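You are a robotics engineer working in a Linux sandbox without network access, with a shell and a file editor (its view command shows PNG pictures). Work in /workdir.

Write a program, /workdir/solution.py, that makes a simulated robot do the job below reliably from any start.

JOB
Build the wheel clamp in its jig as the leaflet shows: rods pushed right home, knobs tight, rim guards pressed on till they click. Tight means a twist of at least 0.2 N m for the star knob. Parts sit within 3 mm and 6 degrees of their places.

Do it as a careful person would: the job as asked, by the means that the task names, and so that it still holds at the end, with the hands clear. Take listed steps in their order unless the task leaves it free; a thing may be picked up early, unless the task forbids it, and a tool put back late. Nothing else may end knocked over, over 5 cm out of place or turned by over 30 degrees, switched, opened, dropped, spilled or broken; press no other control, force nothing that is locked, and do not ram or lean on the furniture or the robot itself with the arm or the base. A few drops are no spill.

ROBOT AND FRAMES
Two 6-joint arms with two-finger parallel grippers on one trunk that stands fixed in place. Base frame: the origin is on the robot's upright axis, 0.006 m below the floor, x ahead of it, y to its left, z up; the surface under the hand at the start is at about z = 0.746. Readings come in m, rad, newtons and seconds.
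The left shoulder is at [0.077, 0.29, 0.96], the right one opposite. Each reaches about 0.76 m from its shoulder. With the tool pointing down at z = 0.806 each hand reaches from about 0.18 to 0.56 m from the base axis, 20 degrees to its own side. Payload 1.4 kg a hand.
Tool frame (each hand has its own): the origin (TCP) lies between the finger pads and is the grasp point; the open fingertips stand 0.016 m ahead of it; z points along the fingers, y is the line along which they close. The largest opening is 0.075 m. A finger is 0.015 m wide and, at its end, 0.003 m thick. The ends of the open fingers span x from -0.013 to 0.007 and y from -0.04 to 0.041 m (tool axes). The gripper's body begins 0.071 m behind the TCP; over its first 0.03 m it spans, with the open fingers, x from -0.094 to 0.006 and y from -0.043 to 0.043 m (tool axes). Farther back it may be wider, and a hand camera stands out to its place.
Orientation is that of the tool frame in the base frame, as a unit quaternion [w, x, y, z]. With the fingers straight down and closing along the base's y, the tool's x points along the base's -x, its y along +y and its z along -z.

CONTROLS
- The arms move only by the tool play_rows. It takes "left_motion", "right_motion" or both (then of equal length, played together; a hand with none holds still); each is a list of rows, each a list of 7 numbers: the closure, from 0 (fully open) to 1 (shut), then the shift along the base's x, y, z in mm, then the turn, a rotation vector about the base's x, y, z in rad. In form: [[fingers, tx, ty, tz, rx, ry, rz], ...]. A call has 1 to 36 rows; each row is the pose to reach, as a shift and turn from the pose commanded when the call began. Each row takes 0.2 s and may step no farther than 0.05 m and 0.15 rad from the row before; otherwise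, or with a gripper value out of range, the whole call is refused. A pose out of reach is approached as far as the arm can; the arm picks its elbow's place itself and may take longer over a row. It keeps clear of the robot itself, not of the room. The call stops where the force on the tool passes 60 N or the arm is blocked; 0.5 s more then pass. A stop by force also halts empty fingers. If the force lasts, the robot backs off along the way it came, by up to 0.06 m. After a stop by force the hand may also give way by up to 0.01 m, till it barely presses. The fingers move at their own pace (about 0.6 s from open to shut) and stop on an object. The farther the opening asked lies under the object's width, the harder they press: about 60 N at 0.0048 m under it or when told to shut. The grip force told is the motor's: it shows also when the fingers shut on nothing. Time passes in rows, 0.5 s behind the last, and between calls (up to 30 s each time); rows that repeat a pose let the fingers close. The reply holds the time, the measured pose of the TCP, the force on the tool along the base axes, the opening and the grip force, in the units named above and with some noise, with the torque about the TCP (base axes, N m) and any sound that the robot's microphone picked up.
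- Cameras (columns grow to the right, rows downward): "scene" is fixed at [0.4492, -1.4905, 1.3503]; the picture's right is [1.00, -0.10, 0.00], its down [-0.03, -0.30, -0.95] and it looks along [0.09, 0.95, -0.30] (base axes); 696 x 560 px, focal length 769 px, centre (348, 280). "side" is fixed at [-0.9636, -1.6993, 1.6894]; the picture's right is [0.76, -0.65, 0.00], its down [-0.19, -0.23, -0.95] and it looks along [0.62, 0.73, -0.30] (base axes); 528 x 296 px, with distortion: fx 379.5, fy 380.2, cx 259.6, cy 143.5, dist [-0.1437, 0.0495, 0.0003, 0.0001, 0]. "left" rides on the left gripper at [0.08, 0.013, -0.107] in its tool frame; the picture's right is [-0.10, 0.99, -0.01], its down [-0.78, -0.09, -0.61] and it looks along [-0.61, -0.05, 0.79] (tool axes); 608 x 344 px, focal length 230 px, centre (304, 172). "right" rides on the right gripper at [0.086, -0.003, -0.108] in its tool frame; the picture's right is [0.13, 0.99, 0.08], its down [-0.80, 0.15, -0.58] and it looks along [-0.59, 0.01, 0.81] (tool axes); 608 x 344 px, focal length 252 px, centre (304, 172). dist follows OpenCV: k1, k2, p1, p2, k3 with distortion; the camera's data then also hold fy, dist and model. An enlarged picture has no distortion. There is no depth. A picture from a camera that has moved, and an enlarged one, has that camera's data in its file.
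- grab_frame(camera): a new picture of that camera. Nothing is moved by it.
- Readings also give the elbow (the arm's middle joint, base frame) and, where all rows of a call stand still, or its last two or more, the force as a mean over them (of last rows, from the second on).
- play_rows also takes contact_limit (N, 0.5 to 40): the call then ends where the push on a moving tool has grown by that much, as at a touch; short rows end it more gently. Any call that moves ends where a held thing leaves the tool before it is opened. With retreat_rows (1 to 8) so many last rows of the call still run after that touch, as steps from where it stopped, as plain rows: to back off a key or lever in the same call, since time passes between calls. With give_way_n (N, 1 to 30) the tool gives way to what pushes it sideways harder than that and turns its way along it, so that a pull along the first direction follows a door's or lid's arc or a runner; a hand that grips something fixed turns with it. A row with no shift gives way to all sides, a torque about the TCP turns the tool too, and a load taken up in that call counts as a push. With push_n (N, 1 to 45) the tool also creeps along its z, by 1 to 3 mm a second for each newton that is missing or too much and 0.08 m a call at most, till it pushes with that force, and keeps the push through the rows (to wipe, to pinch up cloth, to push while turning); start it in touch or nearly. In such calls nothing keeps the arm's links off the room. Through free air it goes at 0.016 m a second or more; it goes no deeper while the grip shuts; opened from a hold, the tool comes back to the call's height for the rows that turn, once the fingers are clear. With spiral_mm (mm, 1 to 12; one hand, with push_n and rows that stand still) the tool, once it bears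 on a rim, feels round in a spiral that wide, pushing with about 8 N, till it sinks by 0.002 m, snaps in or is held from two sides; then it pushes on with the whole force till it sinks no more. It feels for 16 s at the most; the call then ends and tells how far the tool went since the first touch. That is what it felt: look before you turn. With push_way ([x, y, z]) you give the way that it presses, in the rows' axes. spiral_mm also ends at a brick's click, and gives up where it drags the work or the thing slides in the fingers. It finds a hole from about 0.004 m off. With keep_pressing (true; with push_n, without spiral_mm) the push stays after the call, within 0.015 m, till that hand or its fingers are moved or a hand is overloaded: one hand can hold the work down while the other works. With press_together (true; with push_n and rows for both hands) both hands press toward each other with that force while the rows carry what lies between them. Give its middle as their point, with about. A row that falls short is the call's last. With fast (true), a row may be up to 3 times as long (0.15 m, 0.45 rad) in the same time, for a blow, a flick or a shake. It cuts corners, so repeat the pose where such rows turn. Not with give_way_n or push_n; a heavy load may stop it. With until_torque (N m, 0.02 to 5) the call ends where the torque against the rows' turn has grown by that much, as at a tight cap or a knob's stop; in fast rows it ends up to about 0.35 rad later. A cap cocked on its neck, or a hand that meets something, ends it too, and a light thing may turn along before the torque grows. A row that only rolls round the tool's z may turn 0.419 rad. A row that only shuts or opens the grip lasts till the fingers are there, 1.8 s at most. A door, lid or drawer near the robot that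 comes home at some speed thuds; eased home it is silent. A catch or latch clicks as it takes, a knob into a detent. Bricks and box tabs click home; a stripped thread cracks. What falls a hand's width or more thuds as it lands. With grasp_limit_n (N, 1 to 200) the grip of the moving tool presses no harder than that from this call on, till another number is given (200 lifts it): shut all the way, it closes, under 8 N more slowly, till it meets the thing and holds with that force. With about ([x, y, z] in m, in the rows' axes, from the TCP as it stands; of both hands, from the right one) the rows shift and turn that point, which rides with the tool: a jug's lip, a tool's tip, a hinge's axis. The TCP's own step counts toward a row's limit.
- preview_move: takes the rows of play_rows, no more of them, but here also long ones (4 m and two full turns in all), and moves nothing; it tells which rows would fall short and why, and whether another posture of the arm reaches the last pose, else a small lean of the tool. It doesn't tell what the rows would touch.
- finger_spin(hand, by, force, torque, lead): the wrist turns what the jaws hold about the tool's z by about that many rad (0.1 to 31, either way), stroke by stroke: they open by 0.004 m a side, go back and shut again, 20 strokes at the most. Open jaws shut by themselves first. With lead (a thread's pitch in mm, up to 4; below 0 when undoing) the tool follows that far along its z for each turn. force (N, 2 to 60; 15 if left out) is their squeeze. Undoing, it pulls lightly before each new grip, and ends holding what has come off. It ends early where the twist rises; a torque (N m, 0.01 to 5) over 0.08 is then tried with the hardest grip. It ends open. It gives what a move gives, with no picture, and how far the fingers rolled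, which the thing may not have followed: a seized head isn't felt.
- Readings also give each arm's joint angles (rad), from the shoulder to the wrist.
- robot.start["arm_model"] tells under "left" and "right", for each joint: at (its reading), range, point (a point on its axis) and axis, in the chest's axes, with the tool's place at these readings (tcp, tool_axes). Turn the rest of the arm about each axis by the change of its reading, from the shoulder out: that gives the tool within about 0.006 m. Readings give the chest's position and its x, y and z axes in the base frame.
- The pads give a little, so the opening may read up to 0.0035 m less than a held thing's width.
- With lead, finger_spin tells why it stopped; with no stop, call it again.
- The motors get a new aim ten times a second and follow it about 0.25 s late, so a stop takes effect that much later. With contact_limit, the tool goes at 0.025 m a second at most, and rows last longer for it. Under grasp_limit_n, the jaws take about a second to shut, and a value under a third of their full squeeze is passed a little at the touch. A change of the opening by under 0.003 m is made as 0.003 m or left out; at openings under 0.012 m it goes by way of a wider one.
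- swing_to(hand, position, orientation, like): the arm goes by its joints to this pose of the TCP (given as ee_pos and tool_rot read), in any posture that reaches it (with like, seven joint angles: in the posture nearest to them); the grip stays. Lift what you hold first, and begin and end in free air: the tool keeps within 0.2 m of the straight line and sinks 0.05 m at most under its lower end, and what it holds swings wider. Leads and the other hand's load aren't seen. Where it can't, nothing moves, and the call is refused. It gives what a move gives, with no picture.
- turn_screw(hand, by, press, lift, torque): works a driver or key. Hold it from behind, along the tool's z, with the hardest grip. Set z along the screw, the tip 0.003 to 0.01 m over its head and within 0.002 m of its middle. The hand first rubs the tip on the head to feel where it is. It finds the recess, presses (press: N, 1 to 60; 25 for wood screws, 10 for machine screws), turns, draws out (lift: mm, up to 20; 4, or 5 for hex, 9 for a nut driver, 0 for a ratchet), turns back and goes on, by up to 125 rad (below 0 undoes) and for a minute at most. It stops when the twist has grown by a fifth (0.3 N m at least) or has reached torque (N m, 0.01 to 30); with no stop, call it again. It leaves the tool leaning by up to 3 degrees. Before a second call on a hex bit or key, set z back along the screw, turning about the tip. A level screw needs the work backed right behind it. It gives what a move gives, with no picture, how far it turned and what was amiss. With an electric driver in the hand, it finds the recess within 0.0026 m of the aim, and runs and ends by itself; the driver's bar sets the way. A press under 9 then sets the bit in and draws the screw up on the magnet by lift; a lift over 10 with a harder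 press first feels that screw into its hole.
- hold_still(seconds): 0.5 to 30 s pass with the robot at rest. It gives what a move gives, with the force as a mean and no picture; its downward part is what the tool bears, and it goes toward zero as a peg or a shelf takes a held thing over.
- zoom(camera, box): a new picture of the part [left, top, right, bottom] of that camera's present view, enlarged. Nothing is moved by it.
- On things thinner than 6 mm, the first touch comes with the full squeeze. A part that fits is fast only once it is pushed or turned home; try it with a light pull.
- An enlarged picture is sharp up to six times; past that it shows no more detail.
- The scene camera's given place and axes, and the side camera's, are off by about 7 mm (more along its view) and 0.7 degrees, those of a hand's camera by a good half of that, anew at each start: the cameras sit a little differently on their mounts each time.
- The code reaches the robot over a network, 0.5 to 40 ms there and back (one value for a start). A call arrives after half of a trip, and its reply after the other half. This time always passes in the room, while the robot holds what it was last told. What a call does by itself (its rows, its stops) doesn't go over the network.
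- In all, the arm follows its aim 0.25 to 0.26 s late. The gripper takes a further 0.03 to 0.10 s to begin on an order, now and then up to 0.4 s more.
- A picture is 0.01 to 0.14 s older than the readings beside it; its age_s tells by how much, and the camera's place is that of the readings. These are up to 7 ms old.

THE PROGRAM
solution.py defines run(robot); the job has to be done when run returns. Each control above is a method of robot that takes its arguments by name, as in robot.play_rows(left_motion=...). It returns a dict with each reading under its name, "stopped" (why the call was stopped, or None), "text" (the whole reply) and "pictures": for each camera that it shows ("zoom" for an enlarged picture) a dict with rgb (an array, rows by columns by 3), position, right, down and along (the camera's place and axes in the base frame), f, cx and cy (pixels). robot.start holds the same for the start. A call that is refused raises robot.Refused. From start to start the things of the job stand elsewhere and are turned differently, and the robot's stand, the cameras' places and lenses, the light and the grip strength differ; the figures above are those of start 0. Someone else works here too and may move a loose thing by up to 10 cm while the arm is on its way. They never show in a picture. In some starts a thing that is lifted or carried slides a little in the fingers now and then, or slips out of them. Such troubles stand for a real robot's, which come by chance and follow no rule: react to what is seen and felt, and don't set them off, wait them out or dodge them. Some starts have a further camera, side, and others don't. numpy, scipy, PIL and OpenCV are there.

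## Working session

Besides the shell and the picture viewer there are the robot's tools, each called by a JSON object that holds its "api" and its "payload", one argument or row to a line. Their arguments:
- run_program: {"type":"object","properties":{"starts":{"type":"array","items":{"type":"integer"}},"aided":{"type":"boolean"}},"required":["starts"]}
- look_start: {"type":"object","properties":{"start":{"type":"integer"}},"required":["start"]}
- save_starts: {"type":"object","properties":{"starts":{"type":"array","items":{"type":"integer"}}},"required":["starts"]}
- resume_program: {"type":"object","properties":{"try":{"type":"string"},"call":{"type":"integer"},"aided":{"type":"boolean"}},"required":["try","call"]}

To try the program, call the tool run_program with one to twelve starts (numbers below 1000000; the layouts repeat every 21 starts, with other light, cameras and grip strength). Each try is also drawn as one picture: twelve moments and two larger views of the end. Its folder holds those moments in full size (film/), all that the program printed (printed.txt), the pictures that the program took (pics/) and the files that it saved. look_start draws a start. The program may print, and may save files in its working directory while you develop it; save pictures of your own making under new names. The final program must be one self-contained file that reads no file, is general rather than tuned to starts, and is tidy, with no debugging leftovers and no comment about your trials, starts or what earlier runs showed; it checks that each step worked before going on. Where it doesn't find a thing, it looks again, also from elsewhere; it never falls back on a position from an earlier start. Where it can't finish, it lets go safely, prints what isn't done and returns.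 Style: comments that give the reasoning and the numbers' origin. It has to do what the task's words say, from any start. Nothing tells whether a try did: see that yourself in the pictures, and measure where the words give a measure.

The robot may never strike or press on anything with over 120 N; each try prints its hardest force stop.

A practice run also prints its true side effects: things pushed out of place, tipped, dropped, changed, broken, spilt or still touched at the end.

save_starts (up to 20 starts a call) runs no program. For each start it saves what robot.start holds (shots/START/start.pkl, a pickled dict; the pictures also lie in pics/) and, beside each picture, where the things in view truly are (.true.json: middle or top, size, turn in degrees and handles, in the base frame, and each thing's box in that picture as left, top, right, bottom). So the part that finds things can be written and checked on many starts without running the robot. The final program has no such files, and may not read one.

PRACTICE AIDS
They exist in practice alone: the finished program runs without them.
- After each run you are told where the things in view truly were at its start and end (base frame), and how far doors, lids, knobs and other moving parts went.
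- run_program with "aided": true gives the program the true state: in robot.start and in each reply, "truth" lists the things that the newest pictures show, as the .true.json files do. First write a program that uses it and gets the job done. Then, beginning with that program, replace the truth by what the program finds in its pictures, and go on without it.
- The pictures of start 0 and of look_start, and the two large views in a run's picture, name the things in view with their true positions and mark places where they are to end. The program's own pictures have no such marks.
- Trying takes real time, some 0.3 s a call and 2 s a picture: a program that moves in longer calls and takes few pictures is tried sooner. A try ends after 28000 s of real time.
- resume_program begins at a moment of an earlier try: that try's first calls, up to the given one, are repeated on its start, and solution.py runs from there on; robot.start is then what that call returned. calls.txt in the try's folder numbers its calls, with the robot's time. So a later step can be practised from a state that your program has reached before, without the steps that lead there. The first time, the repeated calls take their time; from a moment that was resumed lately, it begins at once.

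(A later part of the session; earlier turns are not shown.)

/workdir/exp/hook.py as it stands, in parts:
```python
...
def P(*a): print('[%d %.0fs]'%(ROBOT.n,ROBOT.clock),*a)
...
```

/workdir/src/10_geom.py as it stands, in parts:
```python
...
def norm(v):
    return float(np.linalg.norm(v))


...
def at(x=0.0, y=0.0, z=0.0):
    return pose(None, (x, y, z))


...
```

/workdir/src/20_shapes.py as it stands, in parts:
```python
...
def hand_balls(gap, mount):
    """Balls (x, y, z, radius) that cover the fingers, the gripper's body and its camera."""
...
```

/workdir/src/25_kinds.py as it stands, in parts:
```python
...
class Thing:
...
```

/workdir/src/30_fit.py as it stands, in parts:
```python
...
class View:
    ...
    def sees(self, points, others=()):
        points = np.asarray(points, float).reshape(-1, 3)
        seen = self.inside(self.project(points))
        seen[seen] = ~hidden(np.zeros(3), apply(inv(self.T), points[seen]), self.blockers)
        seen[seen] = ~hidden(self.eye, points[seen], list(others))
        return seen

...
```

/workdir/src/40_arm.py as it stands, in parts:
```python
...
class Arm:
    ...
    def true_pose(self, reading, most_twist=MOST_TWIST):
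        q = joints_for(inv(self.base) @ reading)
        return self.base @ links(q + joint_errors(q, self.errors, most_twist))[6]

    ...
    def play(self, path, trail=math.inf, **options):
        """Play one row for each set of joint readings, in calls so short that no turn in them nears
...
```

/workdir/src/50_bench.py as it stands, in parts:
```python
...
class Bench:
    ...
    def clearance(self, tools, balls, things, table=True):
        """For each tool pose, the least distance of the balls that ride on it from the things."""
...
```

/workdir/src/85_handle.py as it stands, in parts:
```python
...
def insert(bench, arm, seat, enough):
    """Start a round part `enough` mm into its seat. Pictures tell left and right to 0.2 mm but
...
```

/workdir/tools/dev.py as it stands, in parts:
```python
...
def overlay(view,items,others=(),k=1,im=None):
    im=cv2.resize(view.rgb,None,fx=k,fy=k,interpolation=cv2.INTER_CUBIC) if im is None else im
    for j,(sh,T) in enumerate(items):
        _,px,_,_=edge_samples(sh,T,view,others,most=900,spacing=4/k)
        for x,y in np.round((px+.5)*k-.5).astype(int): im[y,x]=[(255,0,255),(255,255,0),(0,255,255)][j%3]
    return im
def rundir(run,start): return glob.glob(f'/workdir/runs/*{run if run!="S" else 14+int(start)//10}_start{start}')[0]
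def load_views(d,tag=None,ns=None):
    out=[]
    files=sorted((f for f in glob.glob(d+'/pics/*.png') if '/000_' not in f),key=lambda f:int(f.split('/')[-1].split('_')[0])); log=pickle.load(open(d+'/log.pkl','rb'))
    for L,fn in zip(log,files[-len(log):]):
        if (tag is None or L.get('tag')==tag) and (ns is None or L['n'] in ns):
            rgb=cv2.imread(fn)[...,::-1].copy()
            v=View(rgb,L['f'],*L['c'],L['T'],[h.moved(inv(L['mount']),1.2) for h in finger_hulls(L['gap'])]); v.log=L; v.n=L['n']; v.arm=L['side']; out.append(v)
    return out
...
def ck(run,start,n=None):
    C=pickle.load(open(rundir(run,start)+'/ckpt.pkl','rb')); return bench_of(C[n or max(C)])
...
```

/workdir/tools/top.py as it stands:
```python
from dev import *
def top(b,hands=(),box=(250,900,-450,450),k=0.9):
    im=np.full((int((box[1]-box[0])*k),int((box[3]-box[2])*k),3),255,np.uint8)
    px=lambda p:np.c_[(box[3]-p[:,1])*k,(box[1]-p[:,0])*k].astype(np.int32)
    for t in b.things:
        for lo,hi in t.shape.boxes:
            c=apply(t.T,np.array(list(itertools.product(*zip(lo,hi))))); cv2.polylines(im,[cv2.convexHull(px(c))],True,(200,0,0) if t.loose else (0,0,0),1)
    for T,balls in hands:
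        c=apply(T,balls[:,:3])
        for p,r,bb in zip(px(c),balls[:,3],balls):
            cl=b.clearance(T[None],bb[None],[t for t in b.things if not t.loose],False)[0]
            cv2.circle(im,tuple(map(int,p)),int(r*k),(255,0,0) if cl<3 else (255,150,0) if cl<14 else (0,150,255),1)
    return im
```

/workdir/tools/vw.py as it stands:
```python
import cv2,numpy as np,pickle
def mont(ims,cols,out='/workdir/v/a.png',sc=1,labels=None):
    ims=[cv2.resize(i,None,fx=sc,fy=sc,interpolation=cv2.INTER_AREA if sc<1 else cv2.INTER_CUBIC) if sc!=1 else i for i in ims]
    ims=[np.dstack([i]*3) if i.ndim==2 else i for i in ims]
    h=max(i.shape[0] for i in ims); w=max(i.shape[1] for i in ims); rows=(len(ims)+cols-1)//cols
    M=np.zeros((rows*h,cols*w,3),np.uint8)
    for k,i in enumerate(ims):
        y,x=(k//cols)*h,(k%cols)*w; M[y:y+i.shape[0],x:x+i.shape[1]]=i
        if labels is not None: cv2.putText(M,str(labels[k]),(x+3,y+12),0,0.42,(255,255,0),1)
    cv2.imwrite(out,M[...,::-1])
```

View /workdir/v/a.png

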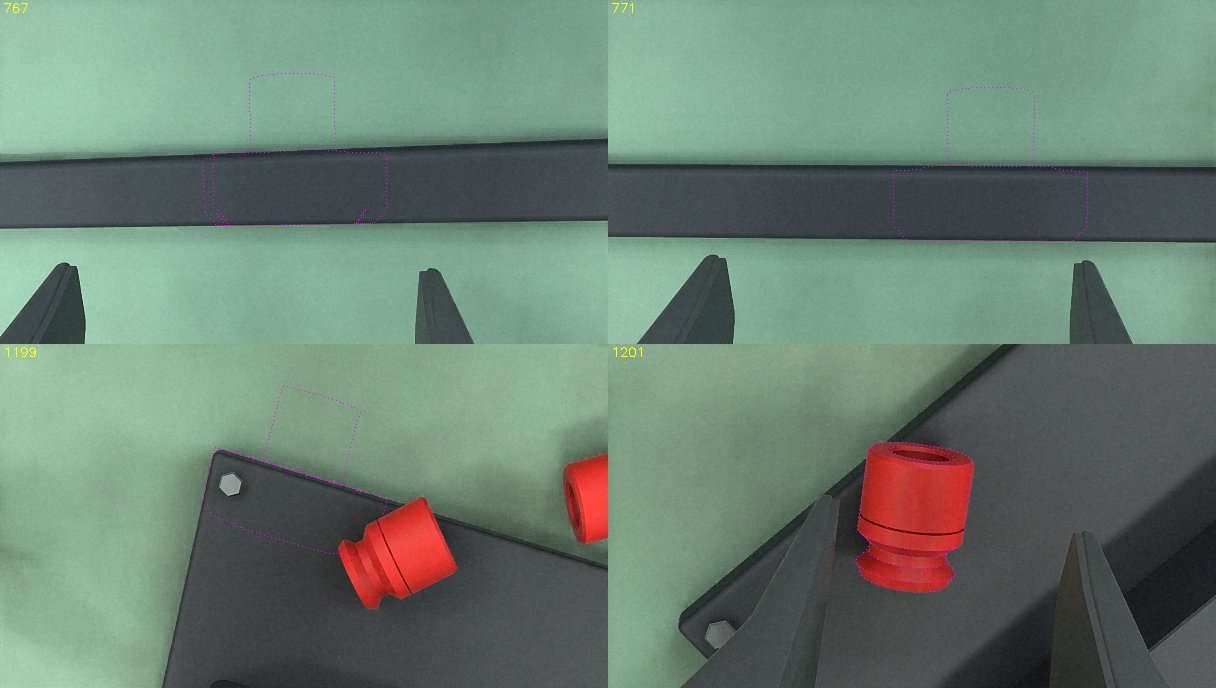

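```bash
cd /workdir && cat > /tmp/a.py <<'E'
import sys; sys.path.insert(0,'/workdir/tools')
from dev import *
b=ck('039',18); d=rundir('039',18)
V=load_views(d,ns=range(40,215)); p=np.array([[361,-121,757.]])
S=[v for v in V if v.sees(p)[0]]; print([(v.n,round(v.f/norm(v.eye-p[0]),1)) for v in S])
W=sorted([v for v in S if v.f<300],key=lambda v:norm(v.eye-p[0]))[:2]
H=[t for t in b.things if t.name=='holder'][0]
mont([overlay(v,[(H.shape,H.T)]) for v in W+S[-2:]],2,labels=[v.n for v in W+S[-2:]],sc=1)
E
python3 /tmp/a.py; sed -n '/^class View/,/^def fit_rod/p' src/30_fit.py | head -220
```

```text
[(47, 0.6), (49, 0.7), (51, 0.8), (53, 0.8), (55, 0.6), (63, 0.9), (74, 0.4), (78, 0.5), (80, 0.5), (90, 0.5), (92, 0.6), (94, 0.6), (142, 0.6), (148, 0.7), (150, 0.8), (152, 0.7), (158, 0.8), (160, 1.0), (171, 0.4), (177, 0.5), (187, 0.6), (189, 0.7), (191, 0.6), (200, 1.4), (202, 1.7), (205, 0.8), (207, 0.8)]
class View:
    """One picture, with the camera's pose T and the solids of the hand that block its sight."""

    def __init__(self, rgb, f, cx, cy, T, blockers=()):
        self.rgb, self.f, self.T = rgb, f, T
        self.centre = np.array([cx, cy]) - 0.5
        self.size = np.array(rgb.shape[1::-1])
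        self.blockers = list(blockers)  # in the camera's own frame
        self.cache = {}

    @property
    def eye(self):
        return self.T[:3, 3]

    def project(self, points):
        local = apply(inv(self.T), points)
        return self.centre + self.f * local[..., :2] / np.maximum(local[..., 2:], 1.0)

    def ray(self, pixels):
        flat = (np.asarray(pixels, float) - self.centre) / self.f
        return unit(np.concatenate([flat, np.ones_like(flat[..., :1])], -1)) @ self.T[:3, :3].T

    def at_height(self, pixels, z):
        rays = self.ray(pixels)
        return self.eye + rays * (z - self.eye[2]) / np.minimum(rays[..., 2:], -1e-3)

    def inside(self, pixels, border=3):
        return ((pixels >= border) & (pixels < self.size - 1 - border)).all(-1)

    def sees(self, points, others=()):
        points = np.asarray(points, float).reshape(-1, 3)
        seen = self.inside(self.project(points))
        seen[seen] = ~hidden(np.zeros(3), apply(inv(self.T), points[seen]), self.blockers)
        seen[seen] = ~hidden(self.eye, points[seen], list(others))
        return seen

    def tensor(self, level):
        """The colour structure tensor (xx, xy, yy) of the picture, halved `level` times."""
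        if ('tensor', level) not in self.cache:
            image = self.rgb.astype(np.float32)
            for _ in range(level):
                image = cv2.resize(image, None, fx=0.5, fy=0.5, interpolation=cv2.INTER_AREA)
            image = cv2.GaussianBlur(image, (0, 0), 0.6 if level else 0.8)
            gx = cv2.Sobel(image, cv2.CV_32F, 1, 0, scale=1 / 8)
            gy = cv2.Sobel(image, cv2.CV_32F, 0, 1, scale=1 / 8)
            self.cache['tensor', level] = np.dstack(
                [(a * b) @ np.full(3, 1 / 3, np.float32) for a, b in ((gx, gx), (gx, gy), (gy, gy))])
        return self.cache['tensor', level]

    def responses(self, level):
        """For each edge direction, a map of how clearly (0 to 1) such an edge runs there."""
        if ('responses', level) not in self.cache:
            maps = []
            for a in np.arange(EDGE_BINS) * math.pi / EDGE_BINS:
                clear = edge_strength(self.tensor(level), math.cos(a), math.sin(a))[1]
                maps.append(cv2.GaussianBlur(clear, (0, 0), 0.8))
            self.cache['responses', level] = np.array(maps)
        return self.cache['responses', level]


def edge_strength(tensor, nx, ny):
    """The gradient across an edge with this normal, and how clear and well aligned it is."""
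    xx, xy, yy = tensor[..., 0], tensor[..., 1], tensor[..., 2]
    across = np.maximum(xx * (nx * nx) + xy * (2 * nx * ny) + yy * (ny * ny), 0)
    along = np.sqrt(np.maximum(xx + yy - across, 0))
    across = np.sqrt(across)
    aligned = np.maximum(across - 1.5 * along, 0)
    return across, aligned ** 2 / (across * aligned + EDGE_HALF ** 2)


def edge_samples(shape, T, view, others=(), most=400, spacing=2.5, far_bias=0):
    """Points spread over the shape's visible edges: where they lie on the shape, their pixels,
    the edges' normals in the picture, and the index of each one's piece of edge. With `far_bias`
    they lie closer on far edges, which are short in the picture."""
    M = inv(view.T) @ T
    eye = inv(M)[:3, 3]
    sight = eye - shape.start
    front_a = (sight * shape.face_a).sum(1) > 0
    front_b = (sight * shape.face_b).sum(1) > 0
    index = np.flatnonzero(np.where(shape.outline_only, front_a != front_b, front_a | front_b))
    a = apply(M, shape.start[index])
    b = a + shape.step[index] @ M[:3, :3].T
    pa, pb = (view.centre + view.f * c[:, :2] / np.maximum(c[:, 2:], 1.0) for c in (a, b))
    keep = (a[:, 2] > 20) & (view.inside(pa) | view.inside(pb))
    index, depths, run = index[keep], np.linalg.norm(a[keep], axis=1), (pb - pa)[keep]
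    ends = np.r_[0, np.cumsum(np.linalg.norm(run, axis=1) * (depths / depths.min(initial=np.inf)) ** far_bias)]
    spacing = max(spacing, ends[-1] / most)
    places = np.arange(spacing / 2, ends[-1], spacing)
    k = np.searchsorted(ends, places) - 1
    t = ((places - ends[k]) / (ends[k + 1] - ends[k]))[:, None]
    points = shape.start[index[k]] + t * shape.step[index[k]]
    world = apply(T, points)
    seen = ~hidden(eye, points, shape.hulls)
    seen[seen] = view.sees(world[seen], others)
    normals = unit(run[k][seen][:, ::-1] * [1, -1])
    return points[seen], view.project(world[seen]), normals, index[k][seen]


def edge_candidates(view, pixels, normals, reach, level):
    """Edges met along each normal within `reach` pixels of that level: their offsets in
    full-size pixels, and their clearness."""
    size = 2 ** level
    steps = np.arange(-reach - 1, reach + 2)
    places = (pixels[:, None] + 0.5) / size - 0.5 + steps[:, None] * normals[:, None]
    tensor = cv2.remap(view.tensor(level), places.astype(np.float32), None, cv2.INTER_LINEAR,
                       borderMode=cv2.BORDER_REPLICATE)
    across, clear = edge_strength(tensor, normals[:, :1], normals[:, 1:])
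    left, mid, right = across[:, :-2], across[:, 1:-1], across[:, 2:]
    # The cameras sharpen, which leaves a weak echo beside every strong edge.
    strongest = cv2.dilate(across, np.ones((1, 7), np.uint8))[:, 1:-1]
    peak = (mid > left) & (mid >= right) & (mid > 0.25 * strongest)
    fine = np.clip(0.5 * (left - right) / np.minimum(left - 2 * mid + right, -1e-6), -0.5, 0.5)
    return (steps[1:-1] + fine) * size, clear[:, 1:-1] * peak


def edge_bins(normals):
    return np.round(np.arctan2(normals[:, 1], normals[:, 0]) * EDGE_BINS / math.pi).astype(int) % EDGE_BINS


def shift_scores(view, pixels, normals, reach, level):
    """The mean edge response of a template for every shift within `reach` pixels of that level."""
    maps = view.responses(level)
    places = np.round((pixels + 0.5) / 2 ** level - 0.5).astype(int)
    total = np.zeros((2 * reach + 1, 2 * reach + 1), np.float32)
    for (x, y), b in zip(places.tolist(), edge_bins(normals).tolist()):
        top, left = max(reach - y, 0), max(reach - x, 0)
        patch = maps[b, y - reach + top:y + reach + 1, x - reach + left:x + reach + 1]
        total[top:top + patch.shape[0], left:left + patch.shape[1]] += patch
    return total / max(len(places), 1)


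def spread(shift, turn, axes=np.eye(3), pivot=(0, 0, 0)):
    """The information matrix of a pose that is known to these standard deviations along the given
    axes, at a point that lies `pivot` from its origin."""
    weights = block_diag(*(np.diag(np.ones(3) / deviation) @ axes.T for deviation in (shift, turn)))
    weights = weights @ lever(pivot)
    return weights.T @ weights


class Fit:
    """A fitted pose T, the share of its edges that were found (score), how many edge points
    were in sight (count), and the information matrix that the pictures give on the pose."""

    def __init__(self, T, score=0.0, count=0, info=np.zeros((6, 6))):
        self.T, self.score, self.count, self.info = T, score, count, info


# Stages of a fit: picture level, and the first and last width (pixels) of the matching window.
STAGES = ((2, 2.5, 1.2), (1, 2.2, 1.0), (0, 2.0, 1.0), (0, 1.0, 0.7))


def refine(shape, T, views, prior, others=(), level=1, believed=None, most=400, give=0.004, far_bias=0):
    """Pull a pose onto the edges in the views, from coarse (`level`) to fine. `prior` is the
    information matrix that ties it to the pose `believed`. The shape's size may be off by the
    share `give`; that limits what its size in a picture tells of its distance."""
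    believed = T if believed is None else believed
    prior = block_diag(prior, 1 / give ** 2)
    fit = Fit(T)
    for level, wide, narrow in STAGES[2 - level:]:
        size, found = 2 ** level, []
        for view in views:
            points, pixels, normals, _ = edge_samples(shape, T, view, others, most, far_bias=far_bias)
            if len(points) < 6:
                continue
            arm = points @ T[:3, :3].T
            local = apply(inv(view.T), arm + T[:3, 3])
            slope = np.column_stack([normals, -(normals * local[:, :2]).sum(1) / local[:, 2]])
            slope = (slope * view.f / local[:, 2:]) @ view.T[:3, :3].T
            found.append((np.column_stack([slope, np.cross(arm, slope), (slope * arm).sum(1)]),
                          *edge_candidates(view, pixels, normals, int(3 * wide), level)))
        if not found:
            return Fit(T)
        jacobian, offsets, clear = (np.vstack(column) for column in zip(*found))
        # Neighbouring points err alike, so all together count as some 30 points of 0.4 pixels.
        trust = min(1.0, 30 / len(offsets)) / (0.4 * size) ** 2
        start, step = np.r_[twist_to(believed, T), 0], np.zeros(7)
        for width in np.geomspace(wide, narrow, 10) * size:
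            miss = offsets - (jacobian @ step)[:, None]
            likely = clear * np.exp(-0.5 * (miss / width) ** 2)
            total = likely.sum(1)
            target = (likely * offsets).sum(1) / (total + 1e-9)
            weighted = jacobian.T * (trust * total / (total + 0.15))
            info = weighted @ jacobian
            step = np.linalg.solve(info + prior, weighted @ target - prior @ start)
        T = nudged(T, step[:6])
        miss = offsets - (jacobian @ step)[:, None]
        score = (clear * np.exp(-0.5 * (miss / size) ** 2)).max(1).mean()
        fit = Fit(T, float(score), len(offsets), info[:6, :6])
    return fit


def slide(shape, T, view, reach, level, others=(), peaks=1):
    """Slide a pose across the line of sight, by up to `reach` mm, to where its edges match best.
    Returns (score, pose) for the best few places."""
    _, pixels, normals, _ = edge_samples(shape, T, view, others, most=200)
    if len(pixels) < 6:
        return []
    depth = max(apply(inv(view.T), T[:3, 3])[2], 60)
    pixel = depth / view.f * 2 ** level
    cells = int(np.clip(reach / pixel, 1, 80))
    scores = shift_scores(view, pixels, normals, cells, level)
    ys, xs = np.nonzero(scores >= cv2.dilate(scores, np.ones((5, 5), np.uint8)))
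    best = np.argsort(-scores[ys, xs])[:peaks]
    return [(float(scores[y, x]), shifted(T, view.T[:3, :2] @ [x - cells, y - cells] * pixel))
            for y, x in zip(ys[best], xs[best])]


def greenness(rgb):
    """How green colours are, in the same measure for light and shade."""
    return np.log(np.maximum(rgb, 0) + 8) @ np.float32([-0.5, 1, -0.5])


def rod_end(rows, inside, outside):
    """In which of these cross sections, that begin on a rod, its chamfer begins; or None."""
    slopes = np.gradient(rows, axis=1)[:, inside > 0].reshape(len(rows), -1)
    cues = np.array([np.abs(slopes).mean(1), greenness(rows) @ (outside - inside)])
    usual = np.maximum(np.median(cues[:, :30], axis=1), (0.5, 0.08))
    last = np.cumsum(np.minimum((cues.T / usual).max(1), 0.9) - 0.5).argmax()
    # Chamfer and background may be streaked as well, but not in the same pattern.
    first = max(last - 22, 0)
```

View /workdir/v/a.png

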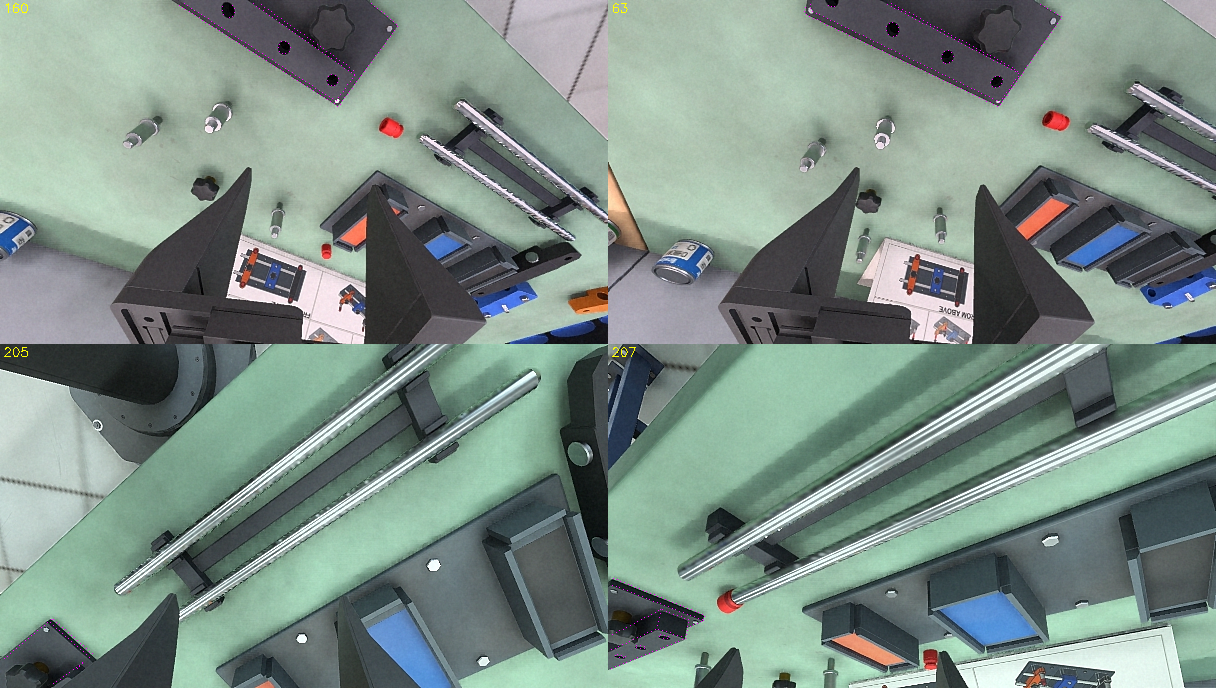

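```bash
cd /workdir && (tools/ins 039 all; tools/ins 029 all) | grep -v "|" | sed 's/ t\([0-9]*\) / \1 /' | sort -k4,4n | awk '{print $4,substr($5,1,2),$6,$7,$8}' | paste - - | cut -c1-150; tools/lg 039 14 722 750 | cut -c1-120; tools/lg 039 14 820 880 "move|@"
```

```text
0 sk -0.1,-0.5,-4 1.1,1.7,-8 	0 nc -0.6,-2.1,-0 0.1,0.1,-4 -1.4,1.5,-21
0 sk 0.3,-1.2,-2 -0.1,0.3,-4 0.8,0.2,-7	0 nc -0.0,-0.6,-0 -0.1,0.4,-4 0.9,0.4,-9
0 sk -0.7,-0.8,-0 -0.8,-0.1,-4 -1.4,0.6,-5	0 sk 0.8,-1.3,-3 1.3,-0.1,-4 
0 nc 0.8,-0.6,-2 -0.5,0.4,-3 -0.2,0.3,-5	0 nc -0.1,-1.1,-2 0.1,-0.2,-4 -0.2,0.0,-6
0 sk 0.8,-1.4,-1 0.6,0.4,-3 0.9,1.4,-8	5 fc 0.7,-1.5,0 0.6,1.1,-5 -0.0,3.6,-14
5 fc -0.5,-2.2,0 -0.4,0.7,-4 0.4,3.2,-14	5 rg 0.3,-1.5,-1 0.6,1.0,-4 0.2,0.9,-7
10 sk 0.1,-2.7,-2 0.1,-0.0,-4 0.2,-0.2,-7	10 fc 0.0,-0.8,-2 0.2,0.4,-5 0.7,1.7,-16
10 fc 0.8,-0.5,-3 0.5,1.0,-5 -1.4,5.2,-14	10 sk -0.6,-1.7,-1 -0.6,0.8,-3 -0.9,1.7,-6
10 nc 0.1,-1.3,-0 -0.4,0.1,-4 -0.3,0.1,-6	10 nc -0.5,-1.0,1 0.0,1.2,-3 -0.2,3.4,-13
15 fc 1.1,-1.5,1 0.5,0.9,-6 1.6,5.8,-18	20 sk -0.9,-1.9,-0 -0.4,-0.3,-3 -0.4,0.1,-10
20 fc -0.7,-0.2,-1 0.4,0.1,-4 -1.0,-1.3,-11	20 sk -0.6,-1.6,-1 -1.8,-0.8,-2 -0.2,0.4,-7
20 fc -0.3,-1.7,0 0.2,0.7,-4 0.2,0.1,-8	20 sk 0.9,-2.8,0 1.0,-0.7,-3 -0.8,0.2,-8
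20 sk 0.1,-1.5,-1 0.1,1.1,-4 	20 fc -0.4,-2.3,0 -0.5,0.2,-2 -0.3,0.5,-5
20 fc 0.7,-3.3,0 -0.5,-0.1,-4 0.5,0.2,-5	20 sk 0.2,-0.3,-1 -1.4,0.9,-5 0.7,-1.2,-7
20 fc 0.6,-1.6,-1 0.9,0.0,-5 0.8,2.7,-15	25 nc 0.5,-0.9,-0 0.5,1.3,-5 -0.5,-2.0,-21
25 nc -0.1,-0.2,-1 0.4,0.3,-6 -0.6,-1.7,-13	25 nc -0.9,0.0,-1 0.5,0.7,-5 -0.7,-1.7,-6
25 nc 0.8,-0.0,-1 0.4,1.0,-4 -0.6,1.2,-5	30 fc -0.2,-0.6,-2 -1.1,0.1,-5 -2.6,-1.8,-20
30 fc 1.7,0.5,-2 1.5,1.0,-4 1.2,1.4,-5	30 sk 0.8,0.6,-3 0.7,1.2,-3 0.6,1.1,-5
30 sk -0.1,-1.4,-2 0.3,1.1,-2 0.3,0.6,-4	30 sk 1.0,-0.7,-2 0.6,0.5,-4 
30 rg -0.0,-1.6,-2 0.3,0.3,-6 0.9,-2.7,-11	30 fc -0.4,-1.1,0 -0.1,0.1,-6 -2.6,-2.7,-17
30 sk -0.7,0.1,-2 -0.7,1.8,-3 -1.4,-0.2,-10	40 fc -1.2,0.9,-2 1.8,1.2,-6 3.1,-0.7,-16
40 sk 0.6,-2.4,-1 0.9,-0.7,-3 1.2,-0.9,-6	40 sk 0.5,-1.9,-0 0.5,-0.3,-2 -0.5,-0.0,-4
40 rg 0.3,-1.0,-2 1.0,3.1,-2 0.1,1.3,-7	40 rg 0.4,-1.4,0 -0.3,1.4,-3 -0.1,1.6,-6
45 rg -0.7,-0.1,-1 -1.0,1.1,-6 0.5,-1.1,-12	45 rg -0.3,-0.6,-2 -0.2,2.1,-5 0.3,2.9,-7
45 rg 0.3,-0.7,-3 -0.2,1.1,-5 -0.3,-3.3,-13	45 rg 0.5,-0.5,-1 0.4,1.1,-3 1.1,2.1,-6
45 rg -1.2,-0.9,-1 -1.3,0.3,-5 -1.6,-2.2,-12	45 nc -0.7,-0.1,0 -0.0,0.3,-5 -3.4,-2.6,-18
50 rg 0.9,0.2,-2 0.3,1.2,-4 0.6,-4.0,-11	55 rg 0.7,-0.7,-0 0.5,2.3,-4 -1.8,0.2,-13
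60 rg 0.3,-1.0,-1 -0.0,1.3,-4 0.0,1.3,-6	70 rg 0.5,-0.9,-1 0.5,1.5,-5 -2.4,-3.7,-13
[724] hold 0.53 249 [-0.09 0. 0.11 -0.08 -0.09 -0.03] gap 34.6
[725] hold 0.53 248 [-0.02 -0.01 0.05 -0.04 0.05 -0.01] gap 34.6
[725] host 0.68 275 [0.44 -0.57 -0.37 0.65 -0.16 -0.12]
[725] miss across -0.02 along -2.26 [-9.38 0.39 -0.13 0.06]
[727] hold 0.55 249 [0.02 -0.02 -0.01 0.22 0.04 0.16] gap 34.6
[727] host 0.69 255 [0.82 -0.38 -0.62 0.8 -0.25 -0.15]
[727] miss across -1.25 along -0.45 [-7.2 0.63 -0.15 0.23]
[729] hold 0.55 249 [0.02 0.01 -0.05 -0.08 -0.01 -0.08] gap 34.6
[729] host 0.72 224 [0.84 0.01 0.03 0.82 -0.24 -0.11]
[729] miss across -2.05 along 0.46 [-0.21 0.36 -0.3 -0.08]
[731] hold 0.54 249 [0.02 -0.01 -0.02 -0.03 0.04 -0. ] gap 34.6
[731] host 0.72 226 [0.6 -0.01 -0.1 0.79 -0.22 -0.1 ]
[731] miss across 0.05 along 0.05 [0.28 0.13 0.11 -0.08]
[732] @ 0.66 -1.35 0.02 behind 1.8 [0.1 0.3 0.4]
[733] @ 0.54 1.20 -2.40 behind 1.4 [0.3 0.6 0.1]
[734] @ -0.08 1.28 -3.67 behind 2.1 [-2.4 -2.8 -0.7]
[736] @ -0.84 2.68 -3.74 pushed [5.3 0.5 6.6]
[736] MISSED
[738] hold 0.54 248 [-0.05 0. 0.08 -0.04 0.01 0.05] gap 34.6
[738] host 0.70 251 [1.21 -0.52 0.13 0.8 -0.2 -0.22]
[738] miss across 1.14 along -1.76 [-2.53 -0.01 0.09 -0.25]
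[740] hold 0.56 248 [-0.02 0. 0. -0.06 -0.05 -0.09] gap 34.6
[740] host 0.71 237 [1.1 0.12 0.36 0.82 -0.23 -0.18]
[740] miss across -2.06 along -0.35 [-3.56 0.18 -0.31 -0.21]
[742] hold 0.55 248 [0.02 0.01 0.01 -0.09 0.03 -0.02] gap 34.6
[742] host 0.71 230 [1.4 -0.08 0.22 0.83 -0.27 -0.2 ]
[742] miss across -0.96 along -0.35 [-2.03 0.04 -0.13 -0.21]
[744] hold 0.56 248 [0.03 -0. -0.04 0.02 0.06 0.03] gap 34.6
[744] host 0.71 231 [1.5 -0.48 -0.3 0.82 -0.22 -0.19]
[744] miss across -0.29 along -0.24 [-2.4 0.06 0.01 -0.14]
[745] @ 0.60 -0.99 -0.86 behind 1.6 [0.4 1.3 1.2]
[746] @ 0.33 0.99 -1.57 behind 2.9 [-2.1 -0.9 -0.9]
[747] @ -0.07 0.61 -3.55 behind 2.9 [4.2 3.6 4.9]
[749] @ -0.73 2.65 -4.05 pushed [-0.9 -1.5 3.2]
[749] MISSED
[833] move star knob [442. -219. 749.] right 3.2 0 0 to star knob of the sliding bracket
[862] @ -0.65 -0.77 -0.41 behind 1.4 [0.6 0.6 -0.3]
[863] @ -1.14 0.05 -1.61 behind 2.2 [-5.2 -2.4 0.3]
[864] @ -0.79 -0.05 -4.41 behind 1.4 [-3.8 -1.1 0.4]
[866] @ -1.39 0.61 -5.19 pushed [-2.1 -1.7 3.1]
```

```bash
cd /workdir && cat tools/pl | head -12; tools/pl 039 18 1199 1205; cat > /tmp/a.py <<'E'
import sys; sys.path.insert(0,'/workdir/tools')
from top import *
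b=ck('039',18); a=b.arms[0]; P=[p for p in pickle.load(open(rundir('039',18)+'/play.pkl','rb')) if p['n']==1203][0]
T=a.true_pose(P['reading']); print(T[:3]); balls=hand_balls(P['gap'],a.mount)
for t in b.things:
    c=b.clearance(T[None],balls,[t],False)[0]
    if c<20: print(t.name,t.middle,c)
k=Thing(b.kinds['star knob'],at(361,-121,743)); print('true knob',b.clearance(T[None],balls,[k],False))
E
python3 /tmp/a.py
```

```text
#!/usr/bin/env python3
# pl RUN START a b : joint aims & readings (deg) relative to first
import sys; sys.path.insert(0,'/workdir/tools')
from dev import *
a=sys.argv; PL=[p for p in pickle.load(open(rundir(a[1],a[2])+'/play.pkl','rb')) if int(a[3])<=p['n']<=int(a[4])]; side=PL[0]['side']; B=at(*ARM_BASE[side]); q0=joints_for(inv(B)@PL[0]['aim'])
for p in PL:
    if p['side']==side: print(p['n'],(joints_for(inv(B)@p['aim'])-q0)/DEG,(joints_for(inv(B)@p['reading'])-q0)/DEG,p['reading'][:3,3]-PL[0]['aim'][:3,3])
1200 [0. 0. 0. 0. 0. 0.] [ 0.04  0.09  0.32 -0.43  0.38  0.28] [-0.87 -0.53 -2.11]
1202 [ 0.09  3.22  0.68 -3.97 -0.16  0.09] [ 0.17  2.44  0.5  -2.85  0.28  0.75] [  0.13   0.57 -16.01]
1203 [ 0.03  4.29  0.99 -5.41 -0.26 -0.07] [ 0.15  3.    0.66 -2.75  0.38  1.1 ] [ -2.87   0.67 -18.81]
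1204 [ 0.15  3.    0.66 -2.75  0.38  1.1 ] [ 0.13  2.3   0.85 -2.31  1.14  1.86] [ -3.57  -0.83 -16.41]
1205 [ 0.15  3.    0.66 -2.75  0.38  1.1 ] [ 0.04  2.59  0.55 -0.94  1.15  1.82] [ -7.37  -0.93 -15.31]
[[  -0.73    0.66   -0.17  345.23]
 [   0.59    0.73    0.34 -243.61]
 [   0.35    0.15   -0.92  784.65]]
rim guard [ 347.89 -241.26  755.4 ] 9.048799900244113
clamp claw [ 388.9  -338.53  767.65] -4.032005215609452
star knob [ 337.84 -268.12  760.25] -6.469441019097972
true knob [21.]
```

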